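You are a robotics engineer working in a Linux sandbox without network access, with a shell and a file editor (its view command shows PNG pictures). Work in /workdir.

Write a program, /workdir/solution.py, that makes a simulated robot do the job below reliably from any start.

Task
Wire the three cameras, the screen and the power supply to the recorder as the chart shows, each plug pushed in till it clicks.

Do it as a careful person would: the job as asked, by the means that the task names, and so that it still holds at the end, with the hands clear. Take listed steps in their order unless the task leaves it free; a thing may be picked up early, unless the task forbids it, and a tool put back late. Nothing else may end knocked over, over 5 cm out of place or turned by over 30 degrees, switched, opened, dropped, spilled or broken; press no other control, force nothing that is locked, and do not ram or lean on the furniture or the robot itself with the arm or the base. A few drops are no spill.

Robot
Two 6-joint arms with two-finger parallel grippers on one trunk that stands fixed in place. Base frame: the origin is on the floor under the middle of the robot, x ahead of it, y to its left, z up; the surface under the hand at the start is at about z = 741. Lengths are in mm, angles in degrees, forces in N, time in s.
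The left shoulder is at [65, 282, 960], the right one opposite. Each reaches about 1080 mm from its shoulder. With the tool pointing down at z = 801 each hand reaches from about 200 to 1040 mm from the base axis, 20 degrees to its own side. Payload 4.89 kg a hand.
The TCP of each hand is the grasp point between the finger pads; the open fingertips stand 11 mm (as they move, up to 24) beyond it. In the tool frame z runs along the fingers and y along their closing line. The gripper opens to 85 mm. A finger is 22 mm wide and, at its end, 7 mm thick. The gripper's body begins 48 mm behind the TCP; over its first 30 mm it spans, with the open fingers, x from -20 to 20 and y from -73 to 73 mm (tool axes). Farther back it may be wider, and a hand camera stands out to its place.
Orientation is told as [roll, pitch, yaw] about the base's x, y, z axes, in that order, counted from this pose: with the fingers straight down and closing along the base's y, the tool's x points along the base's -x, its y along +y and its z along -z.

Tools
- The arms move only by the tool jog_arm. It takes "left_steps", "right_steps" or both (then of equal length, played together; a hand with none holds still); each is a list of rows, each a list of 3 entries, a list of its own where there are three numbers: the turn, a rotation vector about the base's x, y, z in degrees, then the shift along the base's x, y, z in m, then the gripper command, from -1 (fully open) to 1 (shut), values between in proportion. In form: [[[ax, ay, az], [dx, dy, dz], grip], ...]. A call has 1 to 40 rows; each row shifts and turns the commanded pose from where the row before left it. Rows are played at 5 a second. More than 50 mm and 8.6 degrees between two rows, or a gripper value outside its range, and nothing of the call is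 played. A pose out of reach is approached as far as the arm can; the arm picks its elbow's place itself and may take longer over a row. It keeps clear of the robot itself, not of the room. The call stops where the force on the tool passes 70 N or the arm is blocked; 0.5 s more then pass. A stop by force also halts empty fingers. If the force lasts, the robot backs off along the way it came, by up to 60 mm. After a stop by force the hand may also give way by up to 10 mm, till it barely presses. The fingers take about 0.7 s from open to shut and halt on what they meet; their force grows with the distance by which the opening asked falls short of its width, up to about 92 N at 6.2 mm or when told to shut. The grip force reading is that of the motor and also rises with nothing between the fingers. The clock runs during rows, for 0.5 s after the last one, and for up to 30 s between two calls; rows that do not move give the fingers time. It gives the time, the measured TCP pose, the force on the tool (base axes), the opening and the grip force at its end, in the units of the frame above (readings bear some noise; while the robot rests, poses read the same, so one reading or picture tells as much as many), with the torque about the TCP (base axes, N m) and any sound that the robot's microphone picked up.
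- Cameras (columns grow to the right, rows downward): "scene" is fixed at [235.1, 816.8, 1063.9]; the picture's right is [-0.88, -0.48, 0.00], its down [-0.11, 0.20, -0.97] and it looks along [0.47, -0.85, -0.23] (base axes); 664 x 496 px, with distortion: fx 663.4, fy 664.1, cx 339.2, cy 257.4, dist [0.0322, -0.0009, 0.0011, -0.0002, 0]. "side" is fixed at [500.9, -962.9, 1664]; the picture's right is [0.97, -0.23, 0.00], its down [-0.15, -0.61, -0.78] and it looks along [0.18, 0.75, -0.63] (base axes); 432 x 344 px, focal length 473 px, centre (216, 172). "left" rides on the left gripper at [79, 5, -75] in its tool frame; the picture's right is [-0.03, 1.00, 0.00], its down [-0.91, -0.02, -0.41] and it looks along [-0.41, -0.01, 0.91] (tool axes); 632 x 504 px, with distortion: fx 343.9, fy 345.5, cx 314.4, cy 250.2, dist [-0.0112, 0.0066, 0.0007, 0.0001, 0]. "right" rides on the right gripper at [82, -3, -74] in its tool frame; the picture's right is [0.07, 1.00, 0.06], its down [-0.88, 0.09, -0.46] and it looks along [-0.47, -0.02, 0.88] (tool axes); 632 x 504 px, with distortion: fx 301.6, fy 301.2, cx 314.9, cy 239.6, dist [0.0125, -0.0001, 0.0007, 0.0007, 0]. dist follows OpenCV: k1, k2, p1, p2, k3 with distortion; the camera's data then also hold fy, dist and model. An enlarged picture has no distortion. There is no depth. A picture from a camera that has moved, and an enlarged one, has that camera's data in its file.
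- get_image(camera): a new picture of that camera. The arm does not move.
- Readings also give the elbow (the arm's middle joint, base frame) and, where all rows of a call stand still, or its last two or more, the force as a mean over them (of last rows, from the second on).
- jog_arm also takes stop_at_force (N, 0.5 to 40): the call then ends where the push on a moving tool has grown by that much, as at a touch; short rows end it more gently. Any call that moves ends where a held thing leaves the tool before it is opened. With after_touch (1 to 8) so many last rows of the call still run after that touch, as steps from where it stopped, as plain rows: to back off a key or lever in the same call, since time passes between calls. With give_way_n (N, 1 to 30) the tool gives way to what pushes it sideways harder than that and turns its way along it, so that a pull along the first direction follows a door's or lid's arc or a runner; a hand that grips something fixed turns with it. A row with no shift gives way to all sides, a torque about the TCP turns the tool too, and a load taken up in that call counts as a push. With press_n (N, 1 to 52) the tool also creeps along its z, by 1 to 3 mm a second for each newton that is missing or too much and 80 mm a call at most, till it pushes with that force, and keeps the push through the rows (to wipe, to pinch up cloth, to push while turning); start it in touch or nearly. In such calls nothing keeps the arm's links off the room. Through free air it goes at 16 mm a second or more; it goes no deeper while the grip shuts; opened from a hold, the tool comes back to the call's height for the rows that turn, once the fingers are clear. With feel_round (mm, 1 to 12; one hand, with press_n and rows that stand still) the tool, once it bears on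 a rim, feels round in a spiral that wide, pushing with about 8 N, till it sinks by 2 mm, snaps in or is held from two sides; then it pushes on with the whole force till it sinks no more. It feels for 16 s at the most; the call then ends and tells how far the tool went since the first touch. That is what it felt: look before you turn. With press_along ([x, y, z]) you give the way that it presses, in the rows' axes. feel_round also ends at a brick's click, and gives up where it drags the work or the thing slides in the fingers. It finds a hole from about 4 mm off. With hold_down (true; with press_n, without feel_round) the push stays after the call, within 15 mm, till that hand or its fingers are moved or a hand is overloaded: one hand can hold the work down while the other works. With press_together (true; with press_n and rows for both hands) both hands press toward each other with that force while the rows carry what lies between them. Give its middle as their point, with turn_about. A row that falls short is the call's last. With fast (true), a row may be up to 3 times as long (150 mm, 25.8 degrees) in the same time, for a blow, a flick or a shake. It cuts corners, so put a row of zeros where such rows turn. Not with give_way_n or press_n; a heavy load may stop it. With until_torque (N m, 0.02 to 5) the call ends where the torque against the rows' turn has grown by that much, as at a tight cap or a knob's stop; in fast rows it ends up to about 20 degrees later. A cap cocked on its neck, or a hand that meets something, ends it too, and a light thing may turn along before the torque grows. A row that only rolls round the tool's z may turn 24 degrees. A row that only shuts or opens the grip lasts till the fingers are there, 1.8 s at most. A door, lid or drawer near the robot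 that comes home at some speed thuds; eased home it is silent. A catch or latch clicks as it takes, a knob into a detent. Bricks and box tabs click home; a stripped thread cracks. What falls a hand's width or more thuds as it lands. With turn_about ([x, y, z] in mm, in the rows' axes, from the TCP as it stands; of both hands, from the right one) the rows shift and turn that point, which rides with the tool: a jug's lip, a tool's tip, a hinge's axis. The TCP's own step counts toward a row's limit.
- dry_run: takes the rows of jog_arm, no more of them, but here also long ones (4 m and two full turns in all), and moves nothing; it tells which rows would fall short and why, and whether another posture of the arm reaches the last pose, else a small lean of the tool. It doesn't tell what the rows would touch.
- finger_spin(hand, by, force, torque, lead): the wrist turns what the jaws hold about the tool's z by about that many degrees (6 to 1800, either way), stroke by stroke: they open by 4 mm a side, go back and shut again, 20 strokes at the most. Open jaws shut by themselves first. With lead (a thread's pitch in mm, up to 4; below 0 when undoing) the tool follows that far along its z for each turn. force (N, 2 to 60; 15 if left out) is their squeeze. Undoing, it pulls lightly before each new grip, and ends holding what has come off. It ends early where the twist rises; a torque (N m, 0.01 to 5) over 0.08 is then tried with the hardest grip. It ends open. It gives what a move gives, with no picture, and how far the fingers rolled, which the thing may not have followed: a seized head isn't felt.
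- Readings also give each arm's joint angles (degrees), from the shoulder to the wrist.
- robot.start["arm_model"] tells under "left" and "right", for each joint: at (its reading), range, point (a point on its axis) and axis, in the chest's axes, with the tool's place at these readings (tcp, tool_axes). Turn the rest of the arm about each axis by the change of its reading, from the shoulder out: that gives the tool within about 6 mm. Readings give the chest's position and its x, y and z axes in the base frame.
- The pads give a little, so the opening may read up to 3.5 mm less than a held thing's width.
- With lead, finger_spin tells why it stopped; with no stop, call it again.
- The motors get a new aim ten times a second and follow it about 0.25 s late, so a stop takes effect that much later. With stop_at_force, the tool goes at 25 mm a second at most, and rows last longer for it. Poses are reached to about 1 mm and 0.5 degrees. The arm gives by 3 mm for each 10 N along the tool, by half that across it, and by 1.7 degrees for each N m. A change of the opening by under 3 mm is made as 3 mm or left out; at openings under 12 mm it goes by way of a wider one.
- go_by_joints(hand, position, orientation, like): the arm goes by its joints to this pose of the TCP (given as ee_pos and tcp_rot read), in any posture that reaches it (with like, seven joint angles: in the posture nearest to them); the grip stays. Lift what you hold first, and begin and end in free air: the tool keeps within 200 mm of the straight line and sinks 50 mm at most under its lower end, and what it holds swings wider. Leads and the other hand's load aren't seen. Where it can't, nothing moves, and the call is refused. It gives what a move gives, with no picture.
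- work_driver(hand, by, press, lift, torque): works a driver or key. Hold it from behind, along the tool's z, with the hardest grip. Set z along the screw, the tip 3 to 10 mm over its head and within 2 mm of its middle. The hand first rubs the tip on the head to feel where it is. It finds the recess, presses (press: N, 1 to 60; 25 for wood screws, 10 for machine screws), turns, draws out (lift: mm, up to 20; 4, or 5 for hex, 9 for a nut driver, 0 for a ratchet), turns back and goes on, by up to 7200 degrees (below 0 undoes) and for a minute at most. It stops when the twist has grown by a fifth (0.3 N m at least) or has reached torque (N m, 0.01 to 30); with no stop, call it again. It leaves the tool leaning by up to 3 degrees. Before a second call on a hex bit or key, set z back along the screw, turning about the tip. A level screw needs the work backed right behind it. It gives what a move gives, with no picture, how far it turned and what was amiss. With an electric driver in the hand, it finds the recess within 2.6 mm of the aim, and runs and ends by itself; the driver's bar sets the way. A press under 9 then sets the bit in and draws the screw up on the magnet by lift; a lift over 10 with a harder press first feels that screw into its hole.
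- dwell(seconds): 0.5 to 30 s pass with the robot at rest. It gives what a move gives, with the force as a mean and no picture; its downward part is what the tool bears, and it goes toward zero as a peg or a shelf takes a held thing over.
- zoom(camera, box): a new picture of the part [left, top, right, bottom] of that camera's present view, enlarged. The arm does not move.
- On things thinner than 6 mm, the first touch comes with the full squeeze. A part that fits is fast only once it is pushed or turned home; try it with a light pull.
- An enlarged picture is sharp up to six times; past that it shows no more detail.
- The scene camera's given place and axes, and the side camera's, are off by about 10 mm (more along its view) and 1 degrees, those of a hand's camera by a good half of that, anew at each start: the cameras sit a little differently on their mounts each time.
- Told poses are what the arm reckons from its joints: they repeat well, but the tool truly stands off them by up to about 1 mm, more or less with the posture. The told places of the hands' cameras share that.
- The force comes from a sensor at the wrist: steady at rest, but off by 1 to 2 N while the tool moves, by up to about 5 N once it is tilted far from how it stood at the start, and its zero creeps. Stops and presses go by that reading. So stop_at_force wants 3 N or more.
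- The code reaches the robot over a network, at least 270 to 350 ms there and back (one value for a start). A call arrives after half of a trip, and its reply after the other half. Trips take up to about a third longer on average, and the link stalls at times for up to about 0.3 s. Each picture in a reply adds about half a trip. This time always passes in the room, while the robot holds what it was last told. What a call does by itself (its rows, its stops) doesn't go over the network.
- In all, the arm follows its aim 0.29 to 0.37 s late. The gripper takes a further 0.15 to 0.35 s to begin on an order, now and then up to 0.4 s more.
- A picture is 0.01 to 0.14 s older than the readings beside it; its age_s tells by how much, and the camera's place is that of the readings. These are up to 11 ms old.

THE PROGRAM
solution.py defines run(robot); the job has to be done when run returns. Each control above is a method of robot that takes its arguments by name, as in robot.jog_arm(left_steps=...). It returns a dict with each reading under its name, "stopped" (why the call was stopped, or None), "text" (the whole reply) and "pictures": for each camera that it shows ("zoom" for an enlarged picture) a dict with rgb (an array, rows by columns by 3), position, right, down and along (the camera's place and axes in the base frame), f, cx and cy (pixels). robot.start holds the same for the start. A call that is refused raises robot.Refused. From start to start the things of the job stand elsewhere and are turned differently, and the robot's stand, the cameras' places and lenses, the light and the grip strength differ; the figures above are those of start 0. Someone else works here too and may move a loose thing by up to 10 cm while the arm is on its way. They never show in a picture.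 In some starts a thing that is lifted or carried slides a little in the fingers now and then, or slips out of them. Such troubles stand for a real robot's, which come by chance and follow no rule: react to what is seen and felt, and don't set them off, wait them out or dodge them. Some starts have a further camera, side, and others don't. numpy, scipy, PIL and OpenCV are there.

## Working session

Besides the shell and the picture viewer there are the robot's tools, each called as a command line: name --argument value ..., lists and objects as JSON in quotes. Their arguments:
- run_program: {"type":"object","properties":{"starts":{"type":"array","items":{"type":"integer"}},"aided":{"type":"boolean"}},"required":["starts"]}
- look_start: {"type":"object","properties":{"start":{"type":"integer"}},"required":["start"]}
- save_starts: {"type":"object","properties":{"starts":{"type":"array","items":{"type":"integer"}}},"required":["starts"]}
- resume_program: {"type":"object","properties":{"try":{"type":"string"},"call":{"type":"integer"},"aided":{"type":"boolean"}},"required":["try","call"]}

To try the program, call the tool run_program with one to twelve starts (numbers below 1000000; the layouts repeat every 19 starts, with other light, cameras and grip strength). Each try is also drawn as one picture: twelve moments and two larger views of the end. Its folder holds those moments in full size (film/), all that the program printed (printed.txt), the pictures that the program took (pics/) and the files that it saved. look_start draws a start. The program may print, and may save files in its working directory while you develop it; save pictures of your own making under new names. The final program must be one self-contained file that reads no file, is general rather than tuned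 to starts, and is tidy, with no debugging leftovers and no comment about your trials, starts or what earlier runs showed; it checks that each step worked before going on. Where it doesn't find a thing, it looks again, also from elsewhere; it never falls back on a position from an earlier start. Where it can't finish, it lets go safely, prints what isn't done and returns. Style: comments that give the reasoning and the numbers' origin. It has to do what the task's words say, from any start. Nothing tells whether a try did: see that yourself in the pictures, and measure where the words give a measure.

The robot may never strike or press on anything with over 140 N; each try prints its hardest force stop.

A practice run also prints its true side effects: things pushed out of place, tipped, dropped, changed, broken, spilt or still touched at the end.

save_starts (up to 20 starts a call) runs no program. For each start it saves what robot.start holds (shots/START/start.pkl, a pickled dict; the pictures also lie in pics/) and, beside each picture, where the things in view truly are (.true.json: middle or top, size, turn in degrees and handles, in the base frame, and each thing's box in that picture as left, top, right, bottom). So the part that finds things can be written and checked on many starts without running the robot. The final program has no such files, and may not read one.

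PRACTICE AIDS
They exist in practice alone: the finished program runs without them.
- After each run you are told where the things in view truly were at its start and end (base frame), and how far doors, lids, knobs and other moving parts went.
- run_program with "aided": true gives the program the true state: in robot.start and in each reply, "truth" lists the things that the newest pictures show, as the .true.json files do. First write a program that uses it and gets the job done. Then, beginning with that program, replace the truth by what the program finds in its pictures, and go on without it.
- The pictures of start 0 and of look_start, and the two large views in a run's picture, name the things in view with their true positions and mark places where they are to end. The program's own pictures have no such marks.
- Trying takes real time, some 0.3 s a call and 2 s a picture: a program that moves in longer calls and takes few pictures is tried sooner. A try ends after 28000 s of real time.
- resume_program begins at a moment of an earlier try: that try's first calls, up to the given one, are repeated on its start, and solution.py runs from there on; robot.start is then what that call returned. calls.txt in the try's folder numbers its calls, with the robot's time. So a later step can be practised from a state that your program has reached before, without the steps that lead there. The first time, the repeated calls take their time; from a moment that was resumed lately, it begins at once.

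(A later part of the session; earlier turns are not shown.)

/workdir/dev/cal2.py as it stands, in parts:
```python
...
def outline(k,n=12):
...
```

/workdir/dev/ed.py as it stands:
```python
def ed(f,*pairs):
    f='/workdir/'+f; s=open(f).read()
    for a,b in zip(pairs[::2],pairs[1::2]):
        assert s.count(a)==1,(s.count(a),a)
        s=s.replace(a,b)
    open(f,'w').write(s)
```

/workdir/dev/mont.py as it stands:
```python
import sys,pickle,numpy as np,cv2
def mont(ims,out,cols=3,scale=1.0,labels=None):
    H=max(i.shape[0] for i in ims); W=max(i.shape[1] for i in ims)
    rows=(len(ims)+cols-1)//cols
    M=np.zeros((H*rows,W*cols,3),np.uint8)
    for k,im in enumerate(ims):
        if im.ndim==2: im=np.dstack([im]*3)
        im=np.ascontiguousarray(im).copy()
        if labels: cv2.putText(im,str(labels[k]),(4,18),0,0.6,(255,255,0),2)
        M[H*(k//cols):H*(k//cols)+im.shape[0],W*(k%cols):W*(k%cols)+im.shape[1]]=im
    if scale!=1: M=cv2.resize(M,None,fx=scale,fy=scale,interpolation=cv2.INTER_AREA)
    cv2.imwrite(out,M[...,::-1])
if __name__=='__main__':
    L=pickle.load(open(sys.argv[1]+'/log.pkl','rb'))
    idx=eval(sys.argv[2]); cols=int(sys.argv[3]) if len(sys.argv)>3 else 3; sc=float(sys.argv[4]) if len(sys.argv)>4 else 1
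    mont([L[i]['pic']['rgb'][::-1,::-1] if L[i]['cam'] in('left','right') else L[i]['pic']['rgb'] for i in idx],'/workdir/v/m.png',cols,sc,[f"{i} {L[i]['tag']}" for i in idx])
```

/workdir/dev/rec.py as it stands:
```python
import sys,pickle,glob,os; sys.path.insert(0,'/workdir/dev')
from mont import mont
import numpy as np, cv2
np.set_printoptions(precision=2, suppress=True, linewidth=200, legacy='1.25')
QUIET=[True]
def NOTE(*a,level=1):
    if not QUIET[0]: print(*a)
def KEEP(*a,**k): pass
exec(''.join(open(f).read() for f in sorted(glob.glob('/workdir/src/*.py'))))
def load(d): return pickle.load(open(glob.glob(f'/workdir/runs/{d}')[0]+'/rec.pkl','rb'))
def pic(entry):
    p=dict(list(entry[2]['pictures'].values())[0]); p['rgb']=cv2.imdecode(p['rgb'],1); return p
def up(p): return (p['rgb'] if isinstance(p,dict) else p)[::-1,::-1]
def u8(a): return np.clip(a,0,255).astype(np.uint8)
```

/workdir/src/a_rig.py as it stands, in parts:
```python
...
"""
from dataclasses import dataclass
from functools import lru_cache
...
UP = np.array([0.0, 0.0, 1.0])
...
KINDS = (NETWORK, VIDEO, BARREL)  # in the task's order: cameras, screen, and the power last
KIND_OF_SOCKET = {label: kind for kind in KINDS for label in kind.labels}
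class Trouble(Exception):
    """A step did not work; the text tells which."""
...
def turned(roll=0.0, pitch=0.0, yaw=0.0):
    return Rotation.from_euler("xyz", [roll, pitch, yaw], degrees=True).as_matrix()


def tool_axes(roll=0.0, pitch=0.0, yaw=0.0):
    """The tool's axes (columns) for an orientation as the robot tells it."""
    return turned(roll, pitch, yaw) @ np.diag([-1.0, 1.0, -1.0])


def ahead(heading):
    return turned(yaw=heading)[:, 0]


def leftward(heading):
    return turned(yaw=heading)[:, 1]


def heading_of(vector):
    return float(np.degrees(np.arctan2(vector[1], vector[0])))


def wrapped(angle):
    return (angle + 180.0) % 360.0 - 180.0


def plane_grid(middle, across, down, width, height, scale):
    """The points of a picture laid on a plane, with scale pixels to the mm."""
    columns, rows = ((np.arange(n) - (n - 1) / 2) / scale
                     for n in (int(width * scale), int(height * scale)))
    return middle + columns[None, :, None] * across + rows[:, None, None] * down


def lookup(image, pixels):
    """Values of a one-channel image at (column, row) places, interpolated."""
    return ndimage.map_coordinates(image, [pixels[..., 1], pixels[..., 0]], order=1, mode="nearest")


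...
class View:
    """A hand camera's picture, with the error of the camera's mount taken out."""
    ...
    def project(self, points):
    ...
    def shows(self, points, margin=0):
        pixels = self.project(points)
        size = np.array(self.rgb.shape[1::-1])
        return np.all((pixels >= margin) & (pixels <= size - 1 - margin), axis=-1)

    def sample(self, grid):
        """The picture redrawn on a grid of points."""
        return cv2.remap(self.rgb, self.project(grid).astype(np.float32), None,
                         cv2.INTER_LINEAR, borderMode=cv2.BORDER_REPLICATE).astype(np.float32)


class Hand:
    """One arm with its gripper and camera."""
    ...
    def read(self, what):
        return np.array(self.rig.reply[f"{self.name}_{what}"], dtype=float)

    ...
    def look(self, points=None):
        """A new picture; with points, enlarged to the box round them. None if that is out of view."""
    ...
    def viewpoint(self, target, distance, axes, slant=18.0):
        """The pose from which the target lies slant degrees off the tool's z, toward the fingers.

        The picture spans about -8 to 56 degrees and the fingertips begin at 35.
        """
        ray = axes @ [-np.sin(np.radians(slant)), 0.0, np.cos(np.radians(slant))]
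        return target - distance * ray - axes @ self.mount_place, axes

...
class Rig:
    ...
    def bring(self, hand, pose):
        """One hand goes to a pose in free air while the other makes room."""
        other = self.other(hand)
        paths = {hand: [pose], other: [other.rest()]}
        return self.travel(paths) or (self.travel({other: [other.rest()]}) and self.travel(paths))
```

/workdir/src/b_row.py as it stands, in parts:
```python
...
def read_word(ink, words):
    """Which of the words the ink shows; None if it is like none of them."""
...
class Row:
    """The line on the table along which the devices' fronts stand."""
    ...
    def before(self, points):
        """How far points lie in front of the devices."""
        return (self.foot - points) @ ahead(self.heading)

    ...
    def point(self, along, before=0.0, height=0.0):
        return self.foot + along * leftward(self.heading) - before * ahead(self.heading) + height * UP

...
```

View /workdir/v/a.png

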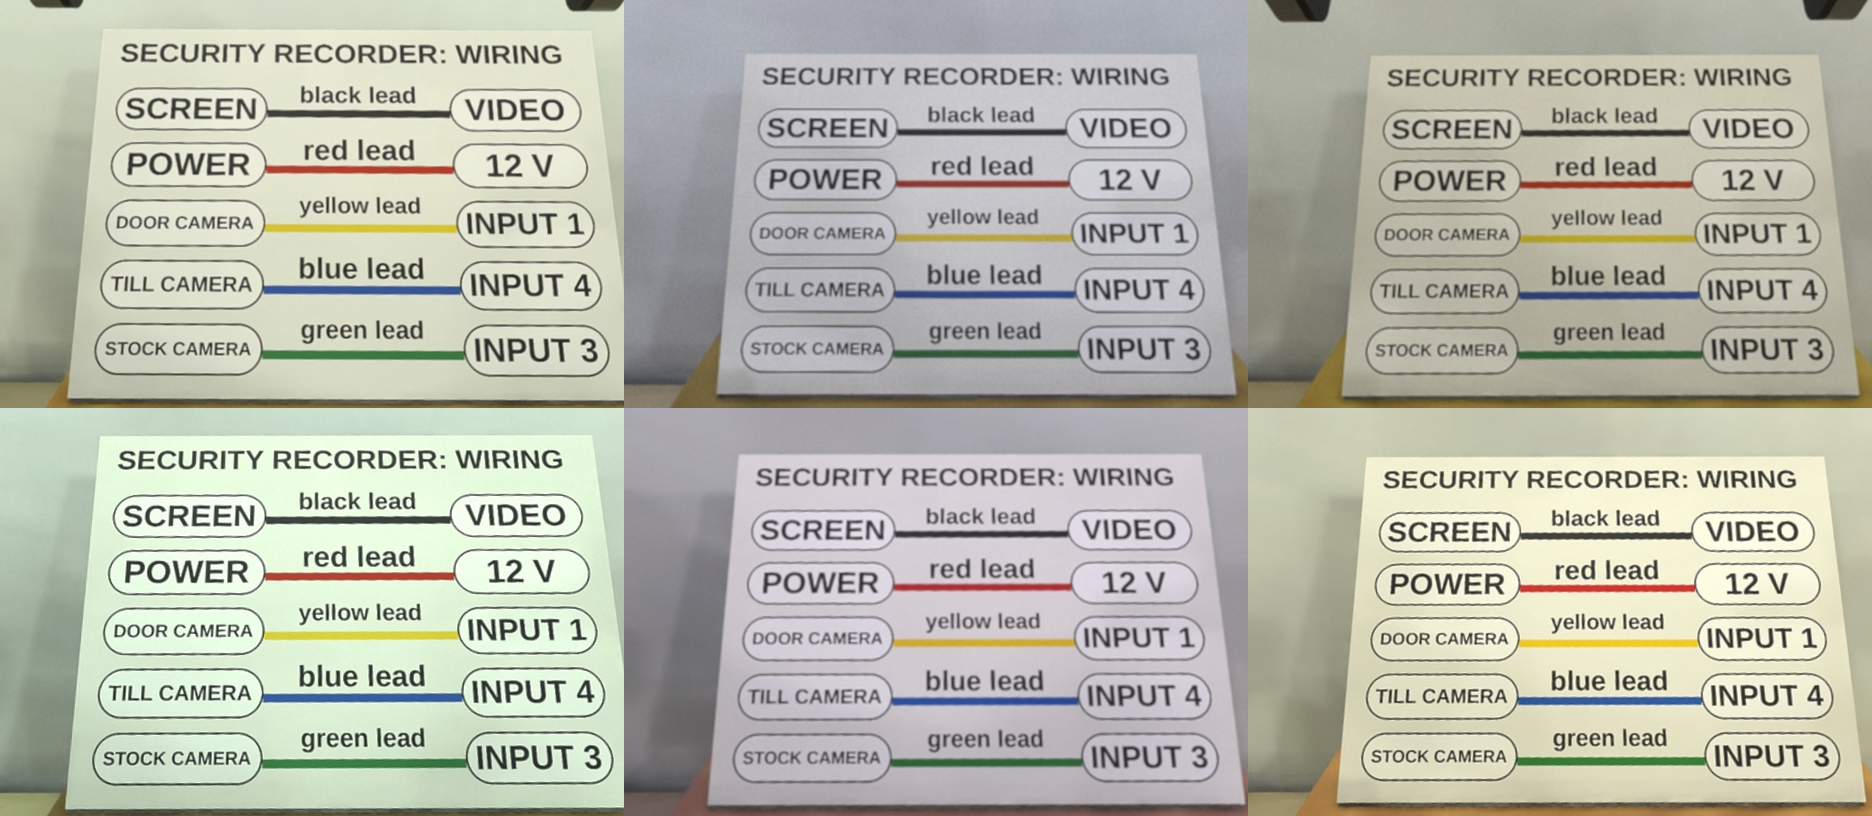

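```bash
cd /workdir && cat > src/c_chart.py <<'E'


# ---------------------------------------------------------------- the chart

HUES = {"red": 0.0, "yellow": 53.0, "green": 128.0, "blue": 220.0}
COLOURS = (*HUES, "black")
CHART_NAMES = {"SCREEN": "SCREEN", "POWER": "POWER", "VIDEO": "VIDEO", "12 V": "12 V",
               **{f"{label} CAMERA": label for label in ("DOOR", "TILL", "STOCK")},
               **{f"INPUT {label}": label for label in "1234"}}


@dataclass(frozen=True)
class Lead:
    colour: str
    ends: tuple  # the labels of its two sockets

    @property
    def kind(self):
        return KIND_OF_SOCKET[self.ends[0]]


def colour_masks(balanced):
    """{colour: mask} of a picture that is scaled so that its ground is 1 and greys are grey.

    The leads' saturation is 0.37 or more against the table's 0.2 (0.35 in shadow, and of the
    yellow lead's hue); the black lead has 0.4 of the table's brightness.
    """
    hue, saturation, value = cv2.split(cv2.cvtColor(balanced.astype(np.float32), cv2.COLOR_RGB2HSV))
    masks = {colour: (np.abs(wrapped(hue - middle)) < 26) & (saturation > 0.38) & (value > 0.3)
             for colour, middle in HUES.items()}
    masks["green"] = (np.abs(hue - HUES["green"]) < 36) & (saturation > 0.24) & (value > 0.25)
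    masks["yellow"] &= saturation * value > 0.36
    masks["black"] = (value < 0.56) & (saturation * value < 0.09)
    return masks


def chart_grid(row, middle, width, height, scale):
    """A grid on the chart, which leans back by about 30 degrees."""
    return plane_grid(middle, -leftward(row.heading), turned(pitch=30, yaw=row.heading) @ -UP, width, height, scale)


def chart_bars(view, grid):
    """(colour, left end, right end) of the bars, about 150 by 6 mm, that stand for the leads."""
    rgb = view.sample(grid)
    paper = cv2.medianBlur(rgb.astype(np.uint8), 61) + 1.0
    for colour, mask in colour_masks(cv2.blur(rgb / paper, (5, 1))).items():
        bars = cv2.morphologyEx((mask & view.shows(grid)).astype(np.uint8), cv2.MORPH_OPEN, np.ones((3, 41)))
        _, _, stats, middles = cv2.connectedComponentsWithStats(bars)
        for (left, _, width, height, _), (_, level) in zip(stats[1:], middles[1:]):
            if 100 < width < 220 and height < 16:
                yield colour, grid[round(level), left], grid[round(level), left + width - 1]


def read_box(view, grid):
    """The socket that a box of the chart names. The grid cuts the box's outline at top and bottom."""
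    grey = cv2.GaussianBlur(view.sample(grid).mean(axis=2), (0, 0), 0.7)
    ink = grey < np.percentile(grey, [3, 80]).mean()
    count, parts, stats, _ = cv2.connectedComponentsWithStats(ink.astype(np.uint8))
    letters = [k for k in range(1, count) if 0 < stats[k, 1] < len(ink) - stats[k, 3] and stats[k, 3] > len(ink) / 4]
    label = CHART_NAMES.get(read_word(np.isin(parts, letters), CHART_NAMES))
    if label and label.isdigit():  # the number is too small a part of the whole to be told there
        return read_word(parts == max(letters, key=lambda k: stats[k, 0]), "1234")
    return label


def read_chart(rig, row):
    """The five leads in the task's order. The chart stands on a shelf behind the devices."""
    leads = {}
    for hand, along, distance in ((rig.right, -60, 520), (rig.left, 20, 520), (rig.right, -100, 470),
                                  (rig.right, -260, 540), (rig.left, 220, 540)):
        middle = row.point(along, before=-290, height=260)
        rig.bring(hand, hand.viewpoint(middle, distance, tool_axes(pitch=-50, yaw=row.heading), slant=22))
        grid = chart_grid(row, middle, 600, 400, 1)
        for colour, left, right in chart_bars(hand.look(grid) or hand.look(), grid):
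            ends, length = [], np.linalg.norm(right - left)
            for box in (left - 0.42 * (right - left), right + 0.38 * (right - left)):
                box_grid = chart_grid(row, box, 0.9 * length, 0.18 * length, 4)
                view = hand.look(box_grid)
                ends.append(view and read_box(view, box_grid))
            NOTE('bar', colour, ends)  # DEV
            if all(ends) and KIND_OF_SOCKET[ends[0]] == KIND_OF_SOCKET[ends[1]]:
                leads[colour] = Lead(colour, tuple(ends))
        if len({label for lead in leads.values() for label in lead.ends}) == 10:
            return sorted(leads.values(), key=lambda lead: KINDS.index(lead.kind))
    raise Trouble("the chart could not be read")
E
cat > /tmp/t.py <<'E'
exec(open('dev/rec.py').read())
for s in (3,4,6,11,12,14,15,16):
    S,L,K=load(f'007_start{s}')
    r=[d for n,t,d in K if t=='row'][0]; row=Row(r['foot'],r['heading'])
    for n,tag,d in K:
        if tag=='chartzoom':
            v=View(pic(L[n-1]),r['right'])
            grid=chart_grid(row,row.point(-60,-290,260),600,400,1); o=[]
            for colour,left,right in chart_bars(v,grid):
                length=np.linalg.norm(right-left)
                o.append((colour,round(length),[read_box(v,chart_grid(row,box,.9*length,.18*length,4)) for box in (left - 0.42 * (right - left), right + 0.38 * (right - left))]))
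            print(s,o)
E
python /tmp/t.py
```

```text
3 [('red', 158, [None, '12 V']), ('yellow', 157, ['DOOR', '1']), ('green', 157, ['STOCK', '3']), ('blue', 157, ['TILL', '4']), ('blue', 197, [None, None]), ('black', 159, [None, 'VIDEO'])]
4 [('red', 155, ['POWER', None]), ('yellow', 154, ['DOOR', '1']), ('green', 154, ['STOCK', None]), ('blue', 154, ['TILL', '4']), ('black', 156, ['SCREEN', None])]
6 [('red', 142, [None, '12 V']), ('yellow', 143, ['DOOR', '1']), ('green', 143, ['STOCK', '3']), ('blue', 142, ['TILL', '4']), ('blue', 121, [None, None]), ('black', 144, [None, None])]
11 [('red', 143, [None, None]), ('yellow', 142, ['DOOR', None]), ('green', 142, ['STOCK', None]), ('blue', 142, ['TILL', '4']), ('blue', 174, [None, None]), ('black', 143, [None, None])]
12 [('red', 159, [None, None]), ('yellow', 158, ['DOOR', None]), ('green', 159, ['STOCK', None]), ('blue', 159, ['TILL', '4']), ('black', 160, ['SCREEN', None])]
14 [('red', 148, [None, None]), ('yellow', 148, ['DOOR', '1']), ('green', 148, ['STOCK', '3']), ('blue', 148, ['TILL', None]), ('black', 149, [None, None])]
15 [('red', 147, [None, '12 V']), ('yellow', 148, ['DOOR', '1']), ('green', 147, ['STOCK', '3']), ('blue', 147, ['TILL', '4']), ('black', 148, [None, 'VIDEO'])]
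16 [('red', 147, ['POWER', None]), ('yellow', 147, ['DOOR', '1']), ('green', 147, ['STOCK', '3']), ('blue', 147, ['TILL', '4']), ('black', 147, [None, None])]
```

```bash
cd /workdir && cat > /tmp/t2.py <<'E'
exec(open('dev/rec.py').read())
ims=[];lab=[]
for s in (11,12,14):
    S,L,K=load(f'007_start{s}')
    r=[d for n,t,d in K if t=='row'][0]; row=Row(r['foot'],r['heading'])
    for n,tag,d in K:
        if tag=='chartzoom':
            v=View(pic(L[n-1]),r['right'])
            grid=chart_grid(row,row.point(-60,-290,260),600,400,1); o=[]
            for colour,left,right in chart_bars(v,grid):
                length=np.linalg.norm(right-left)
                for box in (left - 0.42 * (right - left), right + 0.38 * (right - left)):
                    g=chart_grid(row,box,.9*length,.18*length,4)
                    grey = cv2.GaussianBlur(v.sample(g).mean(axis=2), (0, 0), 0.7)
                    ims.append(u8((grey < np.percentile(grey, [3, 80]).mean())*200+40)); lab.append(read_box(v,g))
mont(ims,'v/a.png',4,.6,lab)
E
python /tmp/t2.py
```

```text
(no output)
```

View /workdir/v/a.png

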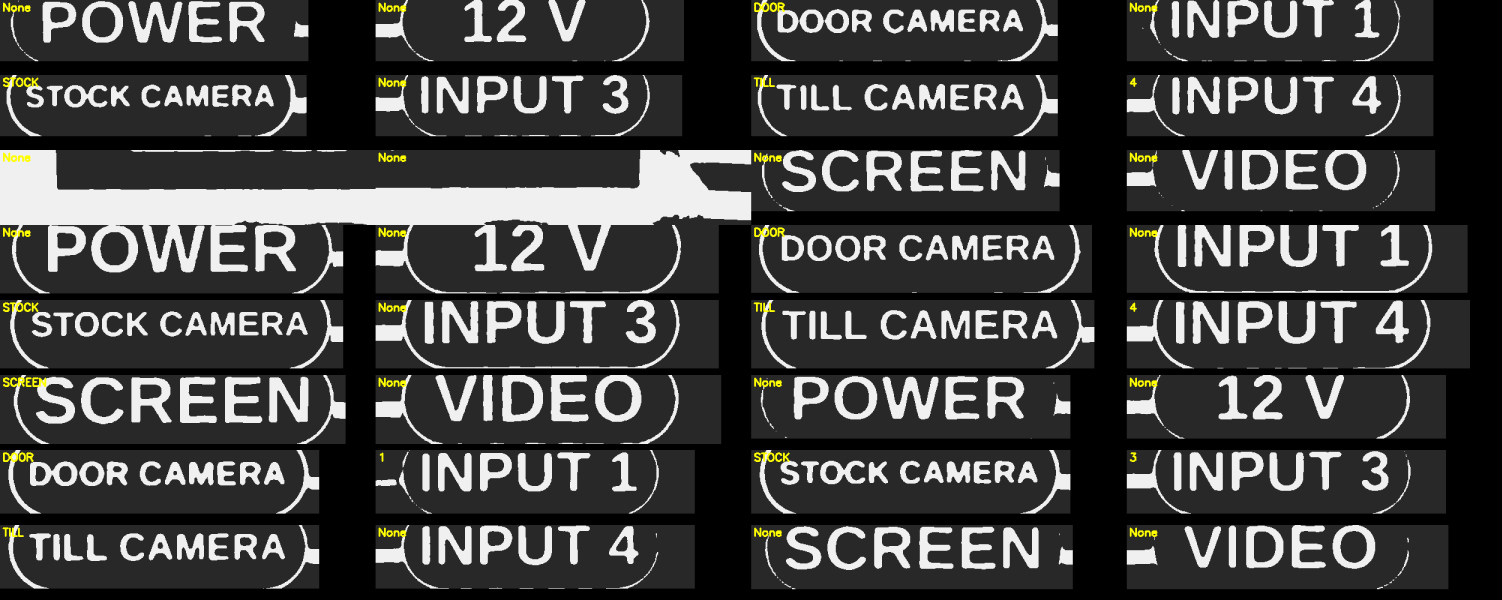

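```bash
cd /workdir && cat > /tmp/e.py <<'E'
import sys; sys.path.insert(0,'dev')
from ed import ed
ed('src/c_chart.py',
'''    """The socket that a box of the chart names. The grid cuts the box's outline at top and bottom."""
''','''    """The socket that a box of the chart names."""
''',
'''    letters = [k for k in range(1, count) if 0 < stats[k, 1] < len(ink) - stats[k, 3] and stats[k, 3] > len(ink) / 4]
''','''    tall = [k for k in range(1, count) if 0.25 < stats[k, 3] / len(ink) < 0.85]
    if not tall:
        return None
    # Capitals share their top and height, unlike the pieces of the box's outline.
    usual = np.median(np.repeat(stats[tall, 1:4:2], stats[tall, 4], axis=0), axis=0)
    letters = [k for k in tall if np.abs(stats[k, 1:4:2] - usual).max() < 0.08 * len(ink)]
''',
'''            for box in (left - 0.42 * (right - left), right + 0.38 * (right - left)):
                box_grid = chart_grid(row, box, 0.9 * length, 0.18 * length, 4)
''','''            for box in (left - 0.42 * (right - left), right + 0.38 * (right - left)):
                box_grid = chart_grid(row, box + 0.03 * length * UP, 0.9 * length, 0.18 * length, 4)
''')
E
python /tmp/e.py; sed -i 's/chart_grid(row,box,/chart_grid(row,box+.03*length*UP,/' /tmp/t.py; python /tmp/t.py
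```

```text
3 [('red', 158, ['POWER', '12 V']), ('yellow', 157, ['DOOR', '1']), ('green', 157, ['STOCK', '3']), ('blue', 157, ['TILL', '4']), ('blue', 197, [None, None]), ('black', 159, ['SCREEN', 'VIDEO'])]
4 [('red', 155, ['POWER', '12 V']), ('yellow', 154, ['DOOR', '1']), ('green', 154, ['STOCK', '3']), ('blue', 154, ['TILL', '4']), ('black', 156, ['SCREEN', 'VIDEO'])]
6 [('red', 142, ['POWER', '12 V']), ('yellow', 143, ['DOOR', '1']), ('green', 143, ['STOCK', '3']), ('blue', 142, ['TILL', '4']), ('blue', 121, [None, None]), ('black', 144, ['SCREEN', 'VIDEO'])]
11 [('red', 143, ['POWER', '12 V']), ('yellow', 142, ['DOOR', '1']), ('green', 142, ['STOCK', '3']), ('blue', 142, ['TILL', '4']), ('blue', 174, [None, None]), ('black', 143, [None, None])]
12 [('red', 159, ['POWER', '12 V']), ('yellow', 158, ['DOOR', '1']), ('green', 159, ['STOCK', '3']), ('blue', 159, ['TILL', '4']), ('black', 160, ['SCREEN', 'VIDEO'])]
14 [('red', 148, ['POWER', '12 V']), ('yellow', 148, ['DOOR', '1']), ('green', 148, ['STOCK', '3']), ('blue', 148, ['TILL', '4']), ('black', 149, ['SCREEN', 'VIDEO'])]
15 [('red', 147, ['POWER', '12 V']), ('yellow', 148, ['DOOR', '1']), ('green', 147, ['STOCK', '3']), ('blue', 147, ['TILL', '4']), ('black', 148, ['SCREEN', 'VIDEO'])]
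16 [('red', 147, ['POWER', '12 V']), ('yellow', 147, ['DOOR', '1']), ('green', 147, ['STOCK', '3']), ('blue', 147, ['TILL', '4']), ('black', 147, ['SCREEN', 'VIDEO'])]
```

```bash
cd /workdir && sed -i 's/chart_grid(row,box,/chart_grid(row,box+.03*length*UP,/; s/for s in (11,12,14)/QUIET[0]=False\nfor s in (11,)/' /tmp/t2.py; python /tmp/t2.py
```

```text
word [(0.013, 'POWER'), (0.1, 'DOOR CAMERA')]
word [(0.009, '12 V'), (0.136, 'SCREEN')]
word [(0.024, 'DOOR CAMERA'), (0.051, 'STOCK CAMERA')]
word [(0.009, 'INPUT 1'), (0.024, 'INPUT 2')]
word [(0.014, '1'), (0.133, '2')]
word [(0.026, 'STOCK CAMERA'), (0.052, 'DOOR CAMERA')]
word [(0.009, 'INPUT 3'), (0.021, 'INPUT 1')]
word [(0.017, '3'), (0.12, '1')]
word [(0.014, 'TILL CAMERA'), (0.052, 'STOCK CAMERA')]
word [(0.011, 'INPUT 4'), (0.025, 'INPUT 3')]
word [(0.019, '4'), (0.132, '3')]
word [(0.097, 'SCREEN'), (0.11, 'INPUT 4')]
word [(0.112, 'VIDEO'), (0.119, 'INPUT 4')]
```

View /workdir/v/a.png

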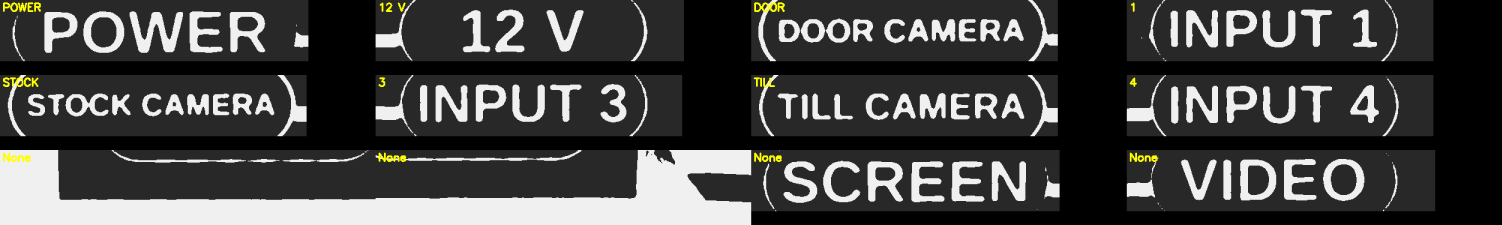

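```bash
cd /workdir && cat > /tmp/e.py <<'E'
import sys; sys.path.insert(0,'dev')
from ed import ed
ed('src/c_chart.py',
'''    tall = [k for k in range(1, count) if 0.25 < stats[k, 3] / len(ink) < 0.85]
''','''    tall = [k for k in range(1, count) if 0.25 < stats[k, 3] / len(ink) < 0.85
            and stats[k, 4] > 4.5 * stats[k, 3] and k not in parts[:, [0, -1]]]  # no hairline, no bar's end
''')
E
python /tmp/e.py; python /tmp/t.py | grep -c "'black', 1.., \['SCREEN', 'VIDEO'"; python /tmp/t.py | grep -o None | wc -l; cat dev/e3.py | head -45; ls runs/005_start0 runs/004_start0
```

```text
8
6
def G(w): return float(np.clip(1-2*w/85,-1,1))
def campose(g,h):
    t,C=mount(g,h); P,R=g.pose(h); p=dict(g.r.start['pictures'][h]); W=R@C
    p.update(position=P+R@t,right=W[:,0],down=W[:,1],along=W[:,2]); return p
def extra(L):
    print('    ',[l for l in L['text'].split('\n') if not l.startswith(('left_','right_','chest','time_s','right joints','left joints'))], 'T',L['right_ft_torque'],'gf',L['right_grasp_force'])
def run(robot):
    g=Rig(robot); h='right'; th=20
    try:
        g.move('left',[740,60,900],ori(pitch=-35,yaw=-80),hold=1)
        C=np.array([801,-300,748.5]); R=ori(pitch=-th,yaw=-8); z=R[:,2]
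        P=C-20*z
        g.move(h,P+[-20,0,100],R,G(32),hold=1)
        for i in range(4): g.move(h,P+[0,0,25],R,hold=1)
        extra(g.move(h,P+[0,0,-10],R,step=2,stop_at_force=4))
        p,_=g.pose(h)
        g.snap('left',around(campose(g,'left'),p,130),'touch')
        extra(g.move(h,[P[0],P[1],p[2]+3],R,hold=1))
        g.snap(h,tag='pre')
        extra(g.move(h,grip=1,hold=0))
        p,Rg=g.pose(h); loc=Rg.T@(C-p); loc[1]=0; print('loc',loc)
        g.snap(h,around(campose(g,h),p+Rg@loc,160),'held low')
        g.snap('left',around(campose(g,'left'),p,130),'shut')
        extra(g.move(h,p+[-10,0,45],R,hold=1))
        S=np.array([843.47,-270.21,781.29]); R=ori(pitch=-th,yaw=4.45); n=np.array([np.cos(np.radians(4.45)),np.sin(np.radians(4.45)),0])
        at=lambda d: S+n*(d-26.5)-R@loc
        for i in range(3): extra(g.move(h,at(-8),R,hold=1))
        p,Rg=g.pose(h)
        g.snap(h,tag='front'); g.snap(h,around(campose(g,h),p+Rg@loc,160),'held')
        g.snap('left',around(campose(g,'left'),p,130),'side'); g.snap('left',tag='side')
        for d in (-2,0,2,4,6,8,10,12,14,16,18,20):
            L=g.move(h,at(d),R,hold=2,step=3); p,Rg=g.pose(h); print('   d',d,'reached',(p+Rg@loc-S)@n+26.5); extra(L)
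            if np.linalg.norm(L['right_wrist_force'])>45 or 'click' in L['text']: break
        g.snap('left',around(campose(g,'left'),p,130),'in'); g.snap(h,around(campose(g,h),p+Rg@loc,160),'in')
        extra(g.move(h,grip=G(28)))
        extra(g.move(h,p+[-15,0,60],R))
        g.snap('left',around(campose(g,'left'),p,130),'free'); g.snap(h,tag='free')
    finally:
        g.save()
runs/004_start0:
calls.txt
film
film.png
log.pkl
pics
printed.txt
solution.py

runs/005_start0:
calls.txt
film
film.png
log.pkl
pics
printed.txt
solution.py
```

```bash
cd /workdir && cat > /tmp/t.py <<'E'
exec(open('dev/rec.py').read())
L=pickle.load(open('runs/005_start0/log.pkl','rb'))
sel=[l for l in L if l['tag'] in('touch','shut','held low','held','in')]
mont([l['pic']['rgb'][::-1,::-1] for l in sel],'v/a.png',3,.8,[l['tag'] for l in sel])
E
python /tmp/t.py
```

```text
(no output)
```

View /workdir/v/a.png

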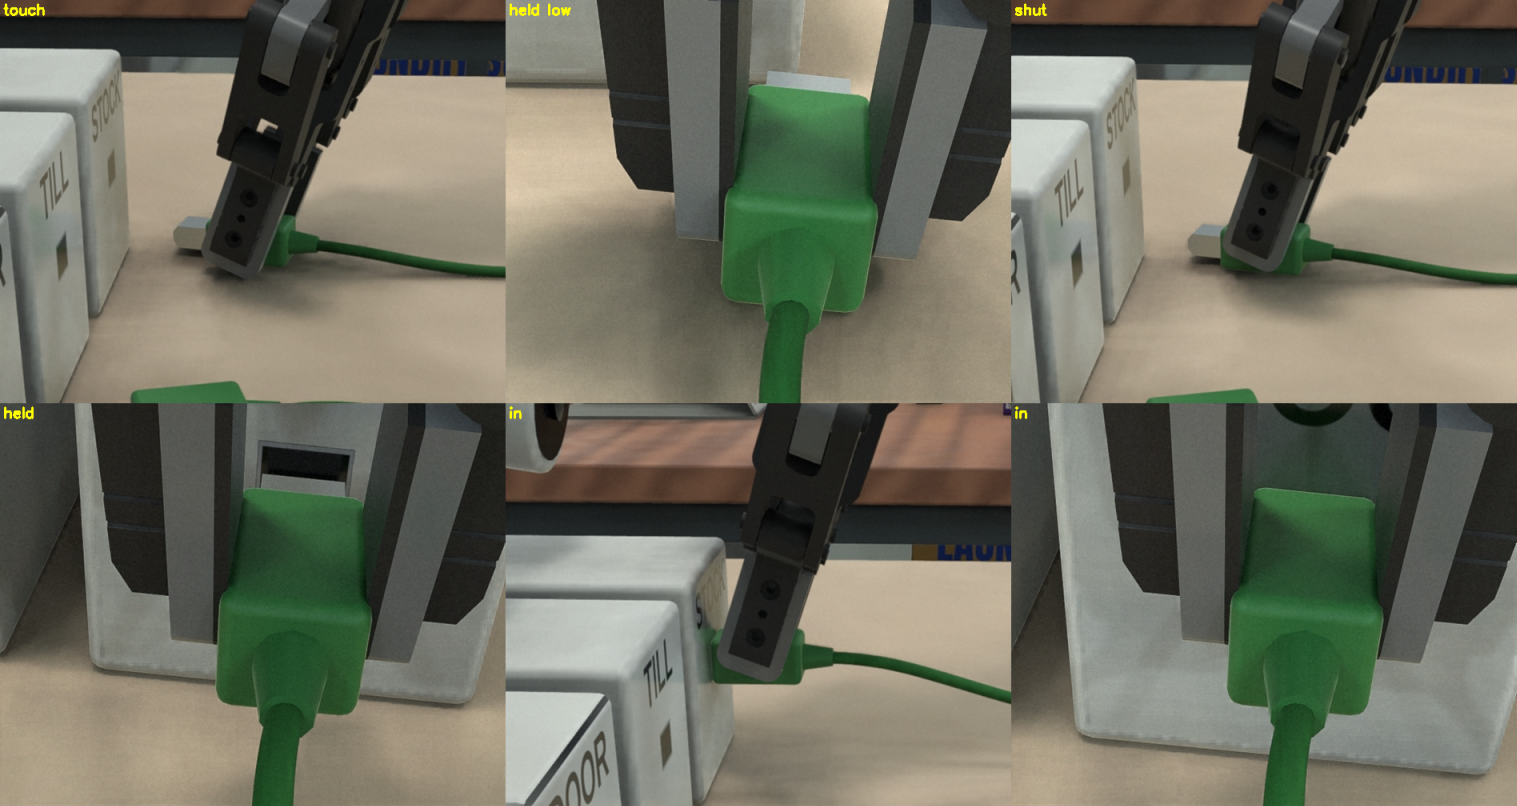

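```bash
cd /workdir && cat > src/d_plugs.py <<'E'


# ---------------------------------------------------------------- seeing plugs
# A plug's pose is (middle of its body, axes), with x toward its nose and z out of a broad face.

TABLE_TINT = np.array([1.0, 0.96, 0.79])  # the table's colour when the black lead is grey
BOOT_LENGTH = 10.0                        # the cone between body and cord, 9 to 6 mm thick
ON_TABLE, IN_FINGERS, IN_SOCKET = [0, 1, 5], [0, 2, 4], [0, 1]  # what is free of x, y, z, roll, pitch, yaw


def unit(vectors):
    return vectors / np.linalg.norm(vectors, axis=-1, keepdims=True)


def placed(pose, points):
    return pose[0] + np.asarray(points) @ pose[1].T


def composed(pose, inner):
    return placed(pose, inner[0]), pose[1] @ inner[1]


def inverted(pose):
    return -pose[0] @ pose[1], pose[1].T


def nudged(pose, freedoms, amounts):
    change = np.zeros(6)
    change[freedoms] = amounts
    return composed(pose, (change[:3], turned(*change[3:])))


def disc(diameter):
    return cv2.getStructuringElement(cv2.MORPH_ELLIPSE, (diameter, diameter))


@lru_cache(maxsize=None)
def plug_parts(kind):
    """Points on a plug's two convex parts: the body, with edges rounded by 1.5 mm, and the boot."""
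    ways = unit(np.random.default_rng(0).normal(size=(600, 3)))
    body = np.sign(ways) * (np.array(kind.body) / 2 - 1.5) + 1.5 * ways
    boot = [(-kind.body[0] / 2 - back, radius * np.cos(angle), radius * np.sin(angle))
            for back, radius in ((0, 4.5), (BOOT_LENGTH, 3.0)) for angle in np.radians(range(0, 360, 15))]
    return body, np.array(boot)


def outline(kind, pose, view):
    """Points a mm apart on a plug's silhouette, and their outward normals, in the plug's axes."""
    eye = placed(inverted(pose), view.eye)

    def flat(points):  # the picture, scaled to mm at the plug
        return np.float32(view.project(placed(pose, points)) * np.linalg.norm(eye) / view.picture["f"])

    hulls = [part[cv2.convexHull(flat(part), returnPoints=False)[:, 0]] for part in plug_parts(kind)]
    pieces = []
    for hull, other in zip(hulls, map(flat, hulls[::-1])):
        loop = np.vstack([hull, hull[:1]])
        run = np.append(0, np.cumsum(np.linalg.norm(np.diff(flat(loop), axis=0), axis=1)))
        behind, points, beyond = (np.stack([np.interp(np.arange(0.5, run[-1] - 0.5) + lead, run, column)
                                            for column in loop.T], axis=1) for lead in (-0.3, 0, 0.3))
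        normals = unit(np.cross(beyond - behind, points - eye))
        normals *= np.sign(np.sum(normals * (points - hull.mean(axis=0)), axis=1, keepdims=True))
        free = [cv2.pointPolygonTest(other, pixel.tolist(), True) < -0.7 for pixel in flat(points)]
        pieces.append(np.stack([points, normals])[:, free])
    return np.concatenate(pieces, axis=1)


def likeness(view, mask, kind, pose, shifts=np.zeros((1, 3)), gap=1.0):
    """For each shift, the share of the outline with the plug's colour inside it and none outside."""
    points, normals = outline(kind, pose, view)[:, ::2]
    core, inside, outside = (lookup(mask, view.project(placed(pose, spots + shifts[:, None])))
                             for spots in (points / 2, points - gap * normals, points + gap * normals))
    return (inside * (1 - outside)).mean(axis=1) * core.mean(axis=1)


def search_pose(view, mask, kind, pose, freedoms, reach, angles):
    """The likeliest pose on a coarse grid of two shifts and one turn."""
    steps = np.arange(-reach, reach + 0.1, 1.5)
    shifts = np.zeros((len(steps) ** 2, 3))
    shifts[:, freedoms[:2]] = list(product(steps, steps))
    best = []
    for angle in angles:
        trial = nudged(pose, freedoms[2], angle)
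        scores = likeness(view, mask, kind, trial, shifts, gap=1.6)
        best.append((scores.max(), nudged(trial, [0, 1, 2], shifts[scores.argmax()])))
    return max(best, key=lambda scored: scored[0])[1]


def fit_pose(view, mask, kind, pose, freedoms):
    """Draw the outline onto the mask's edges, then onto the picture's, which no threshold shifts."""
    channels = cv2.split(cv2.GaussianBlur(view.rgb.astype(np.float32), (0, 0), 0.8))
    pixel = np.linalg.norm(pose[0] - view.eye) / view.picture["f"]
    for images, reach in (([mask], 2.5), ([mask], 1.5), (channels, 0.6), (channels, 0.4)):
        points, normals = outline(kind, pose, view)
        steps = np.arange(-reach - 2 * pixel, reach + 2 * pixel, pixel / 4)
        pixels = view.project(placed(pose, points[:, None] + steps[:, None] * normals[:, None]))
        slopes = [ndimage.gaussian_filter1d(lookup(image, pixels), 4, order=1, mode="nearest") for image in images]
        strength = -slopes[0] if len(images) == 1 else np.linalg.norm(slopes, axis=0)
        weights = np.clip(strength.max(axis=1) / (np.percentile(strength.max(axis=1), 80) + 1e-6), 0, 0.5) * 2
        edges = pixels[np.arange(len(points)), strength.argmax(axis=1)]
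        outward = unit(pixels[:, -1] - pixels[:, 0]) * (pixel * weights)[:, None]

        def misses(amounts):
            seen = view.project(placed(nudged(pose, freedoms, amounts), points))
            return np.append(np.sum((seen - edges) * outward, axis=1), 0.02 * amounts)

        fit = least_squares(misses, np.zeros(len(freedoms)), loss="cauchy", f_scale=reach / 4)
        pose = nudged(pose, freedoms, fit.x)
    return pose


def lead_masks(view, table):
    """{colour: mask} of a picture. The brighter half of the given table points sets the balance."""
    seen = view.sample(table).reshape(-1, 3)
    brightness = seen.sum(axis=1)
    ground = np.median(seen[brightness >= np.median(brightness)], axis=0)
    masks = colour_masks(cv2.GaussianBlur(view.rgb.astype(np.float32), (0, 0), 0.8) / ground * TABLE_TINT)
    return {colour: mask.astype(np.float32) for colour, mask in masks.items()}


class Patch:
    """A part of the table seen from above, with maps of it that have a pixel to the mm."""

    LEVEL = 7.0  # the height of a lying plug's axis

    def __init__(self, hand, row, middle, width, depth):
        self.row = row
        middle = row.point(row.along(middle), row.before(middle), self.LEVEL)
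        self.grid = plane_grid(middle, -leftward(row.heading), -ahead(row.heading), width, depth, 1)
        self.view = hand.look(self.grid) or hand.look()
        self.seen = self.view.shows(self.grid) & hand.past_fingers(self.grid) & (row.before(self.grid) > 3)
        if not self.seen.any():
            raise Trouble("the table is out of view")
        self.masks = lead_masks(self.view, self.grid[self.seen][None, ::20])
        pixels = self.view.project(self.grid)
        self.maps = {colour: cv2.morphologyEx(np.uint8((lookup(mask, pixels) > 0.5) & self.seen), cv2.MORPH_OPEN, disc(3))
                     for colour, mask in self.masks.items()}

    def cells(self, points):
        """Where points show on the maps."""
        eye, corner = self.view.eye, self.grid[0, 0]
        points = np.asarray(points)
        level = eye + (points - eye) * (corner[2] - eye[2]) / (points[..., 2:] - eye[2])
        return (corner - level) @ np.array([leftward(self.row.heading), ahead(self.row.heading)]).T

    def covered(self, kind, pose, margin):
        """The map of one plug, grown by a margin."""
        cover = np.zeros(self.seen.shape, np.uint8)
        for part in plug_parts(kind):
            cv2.fillConvexPoly(cover, cv2.convexHull(np.round(self.cells(placed(pose, part))).astype(np.int32)), 1)
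        return cv2.dilate(cover, disc(2 * margin + 1)) > 0

    def plugs(self, lead, seated):
        """Poses of the lead's plugs that lie here, the clearest first; seated ones are passed over."""
        kind, mask = lead.kind, self.masks[lead.colour]
        thickness = cv2.distanceTransform(cv2.morphologyEx(self.maps[lead.colour], cv2.MORPH_CLOSE, disc(3)),
                                          cv2.DIST_L2, 5)
        for pose in seated:
            thickness[self.covered(kind, pose, 6)] = 0
        found = []
        for _ in range(8):
            spot = np.unravel_index(thickness.argmax(), thickness.shape)
            if thickness[spot] < 4.8:  # a cord's half width is 2.5 mm, a plug's 6.5 or more
                break
            fits = []
            for roll in (0,) if kind.round else (0, 90):  # on a broad face or on a side
                middle = self.grid[spot] + (kind.body[1 if roll else 2] / 2 - self.LEVEL) * UP
                shape = replace(kind, body=(kind.body[0], kind.body[2], kind.body[1])) if roll else kind
                pose = search_pose(self.view, mask, shape, (middle, np.eye(3)), ON_TABLE, 12, range(0, 360, 8))
                pose = fit_pose(self.view, mask, shape, pose, ON_TABLE)
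                fits.append((likeness(self.view, mask, shape, pose, gap=1.5)[0] - roll / 900, nudged(pose, 3, roll)))
            score, pose = max(fits, key=lambda fit: fit[0])
            NOTE('plug', lead.colour, [round(float(f[0]), 2) for f in fits], pose[0].round(1), round(heading_of(pose[1][:, 0]), 1), level=2)  # DEV
            if score > 0.4 and all(np.linalg.norm(pose[0] - other[0]) > 10 for _, other in found):
                found.append((score, pose))
                thickness[self.covered(kind, pose, 4)] = 0
            cv2.circle(thickness, (int(spot[1]), int(spot[0])), 10, 0, -1)
        return [pose for _, pose in sorted(found, key=lambda fit: -fit[0])]

    def cord(self, lead, plug):
        """Poses every 4 mm along the cord from the boot on, as far as it can be followed."""
        ridge = cv2.GaussianBlur(self.maps[lead.colour].astype(np.float32), (0, 0), 2.0)
        place, heading = placed(plug, [-lead.kind.body[0] / 2 - BOOT_LENGTH, 0, 0]), heading_of(plug[1][:, 0])
        poses = []
        while len(poses) < 30:
            score, heading = max((lookup(ridge, self.cells(place - np.outer([4, 4, 8, 12], ahead(heading + bend)))).mean()
                                  - abs(bend) / 400, heading + bend) for bend in range(-21, 22, 3))
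            if score < 0.15:
                break
            place = place - 4 * ahead(heading)
            poses.append((place, turned(yaw=heading)))
        return poses

    def clutter(self, lead, plug):
        """Maps of all that lies here but this plug and its own cord, and of the plugs among that."""
        own = self.covered(lead.kind, plug, 2).astype(np.uint8)
        cord = [placed(plug, [-lead.kind.body[0] / 2, 0, 0])] + [place for place, _ in self.cord(lead, plug)]
        cv2.polylines(own, [np.round(self.cells(cord)).astype(np.int32)], False, 1, 9)
        things = [cv2.morphologyEx(colour & (1 - own), cv2.MORPH_OPEN, disc(3)) for colour in self.maps.values()]
        plugs = [cv2.morphologyEx(colour, cv2.MORPH_OPEN, disc(9)) for colour in things]
        return np.max(things, axis=0).astype(np.float32), np.max(plugs, axis=0).astype(np.float32)
E
sed -i 's/^from dataclasses import dataclass$/from dataclasses import dataclass, replace/' src/a_rig.py
cat >> dev/rec.py <<'E'
class FakeHand:
    def __init__(s,view,pose): s.view=view; s._pose=pose
    def look(s,p=None): return s.view
    def pose(s): return s._pose
    def camera(s): return s.view
    past_fingers=Hand.past_fingers
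LEADS={'black':Lead('black',('SCREEN','VIDEO')),'red':Lead('red',('POWER','12 V')),'yellow':Lead('yellow',('DOOR','1')),'blue':Lead('blue',('TILL','4')),'green':Lead('green',('STOCK','3'))}
def true_plugs(truth,colour):
    k=LEADS[colour].kind; out=[]
    for t in truth:
        if t['name']==colour+' plug':
            R=turned(yaw=t['yaw']+90); out.append((np.array(t['centre'])-R[:,0]*(k.nose[0]-BOOT_LENGTH)/2,R))
    return out
def draw_plug(im,view,kind,pose,col=(255,0,255)):
    for p in view.project(placed(pose,outline(kind,pose,view)[0])): cv2.circle(im,(int(round(p[0])),int(round(p[1]))),0 if view.picture['f']<800 else 1,col,-1)
PAL={'red':(255,0,0),'yellow':(255,255,0),'green':(0,200,0),'blue':(0,80,255),'black':(0,0,0)}
def paint(masks):
    im=np.full(next(iter(masks.values())).shape+(3,),200,np.uint8)
    for c,m in masks.items(): im[m>0]=PAL[c]
    return im
E
cat > /tmp/t.py <<'E'
exec(open('dev/rec.py').read())
import time
ims=[];E={}
for s in (3,4,6,11,12,14,15,16):
    S,L,K=load(f'007_start{s}')
    r=[d for n,t,d in K if t=='row'][0]; row=Row(r['foot'],r['heading'])
    for k,(n,tag,d) in enumerate([x for x in K if x[1]=='tile']):
        v=View(pic(L[n-1]),r[d['hand']]); a=(90,430,-90,-430)[k]
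        P=Patch(FakeHand(v,d['pose']),row,row.point(a,200),480,420)
        if k in(0,2) and s in (4,6,12,16): ims.append(paint(P.maps))
        for c,lead in LEADS.items():
            T=true_plugs(L[n-1][2]['truth'],c); t0=time.time()
            F=P.plugs(lead,[])
            for p in F:
                t=min(T,key=lambda t:np.linalg.norm(t[0]-p[0])) if T else (p[0]+99,p[1])
                e=np.append((p[0]-t[0])@t[1],wrapped(heading_of(p[1][:,0])-heading_of(t[1][:,0])))
                sc=likeness(v,P.masks[c],lead.kind,p,gap=1.5)[0]
                if np.abs(e).max()>3 or p[1][2,2]<.5 or sc<.7: print('BAD',s,k,c,e,round(sc,2),p[1][2,2].round(),P.cells(p[0]).round(),v.project(p[0]).round())
                else: E.setdefault(c,[]).append(np.append(e,sc))
            for t in T:
                if lookup(cv2.erode(np.pad(P.seen[1:-1,1:-1],1).astype(np.uint8),disc(41)),P.cells(t[0][None]))[0] and not any(np.linalg.norm(t[0]-p[0])<8 for p in F): print('MISS',s,k,c,t[0])
print(time.time()-t0)
for c,e in E.items(): print(c,len(e),np.mean(e,0),np.std(e,0))
mont(ims,'v/a.png',4,.9)
E
python /tmp/t.py
```

```text
BAD 3 3 green [-1.2  -0.23  0.51  3.57] 0.56 1.0 [ 55. 173.] [620. 316.]
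BAD 4 1 black [ -81.28  517.46    0.18 -174.26] 0.41 1.0 [ 12. 147.] [569. 322.]
BAD 4 2 black [-1.34 -3.01  0.18 -0.37] 0.78 1.0 [ 18. 115.] [545. 406.]
BAD 6 1 black [-342.44  389.56    0.49  -59.82] 0.44 1.0 [  8. 151.] [546. 357.]
BAD 6 1 red [ 0.94 -1.18  0.49 -0.99] 0.63 1.0 [429. 181.] [  4. 310.]
BAD 6 2 blue [-0.14 -0.29  1.49 -0.23] 0.81 0.0 [333.  66.] [160. 454.]
BAD 11 1 black [-498.12   85.54   -0.13 -111.04] 0.42 1.0 [ 13. 148.] [497. 384.]
MISS 11 2 black [669.26 120.57 753.  ]
BAD 12 0 red [-0.75 -0.15  0.53  0.02] 0.51 1.0 [22. 91.] [633. 425.]
BAD 12 1 red [ 300.76   15.69   -1.47 -149.01] 0.42 1.0 [  8. 174.] [595. 324.]
BAD 12 1 red [ 157.92  177.47   -1.47 -168.23] 0.41 1.0 [114. 362.] [548.  30.]
BAD 12 2 black [ -88.84 -206.76    4.53  124.52] 0.52 0.0 [155. 351.] [455.  21.]
BAD 14 1 black [-301.68  325.03    3.59  -84.37] 0.74 0.0 [ 67. 352.] [586. 116.]
BAD 14 1 black [-362.81  318.78   -0.41  -84.52] 0.44 1.0 [ 70. 413.] [622.  13.]
BAD 14 3 black [-165.07 -859.02   -0.41   90.76] 0.57 1.0 [473. 296.] [  1. 138.]
BAD 14 3 black [ 117.48 -845.12   -0.41 -177.52] 0.5 1.0 [467.  14.] [101. 474.]
BAD 15 2 black [   0.34    0.45   -0.43 -179.98] 0.71 1.0 [13. 46.] [489. 481.]
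BAD 15 2 blue [-2.08 -0.39  0.57 -0.51] 0.89 0.0 [353.  37.] [137. 461.]
BAD 15 2 blue [-1.78 -0.23  0.57 -0.69] 0.88 0.0 [255.  80.] [249. 429.]
BAD 15 3 blue [-0.46 -0.03 -0.43  0.63] 0.69 1.0 [13. 36.] [571. 487.]
BAD 16 0 blue [ 0.02 -0.23 -1.72  3.85] 0.87 1.0 [454. 155.] [ 63. 325.]
BAD 16 3 black [  41.91 -782.93    0.28  105.93] 0.7 1.0 [473. 299.] [ 20. 130.]
0.7547531127929688
black 28 [-0.29 -0.63  0.16 -0.12  0.85] [0.5  0.79 0.38 0.7  0.07]
yellow 32 [-0.77 -0.47  0.13  0.08  0.91] [0.84 0.88 0.38 0.83 0.07]
red 17 [-0.24 -0.7   0.05 -0.01  0.94] [0.58 0.4  0.5  0.46 0.02]
blue 24 [-0.72 -0.48  0.05 -0.07  0.84] [0.76 0.85 0.51 0.94 0.06]
green 25 [-0.57 -0.17  0.06  0.13  0.93] [0.47 0.54 0.38 0.55 0.04]
```

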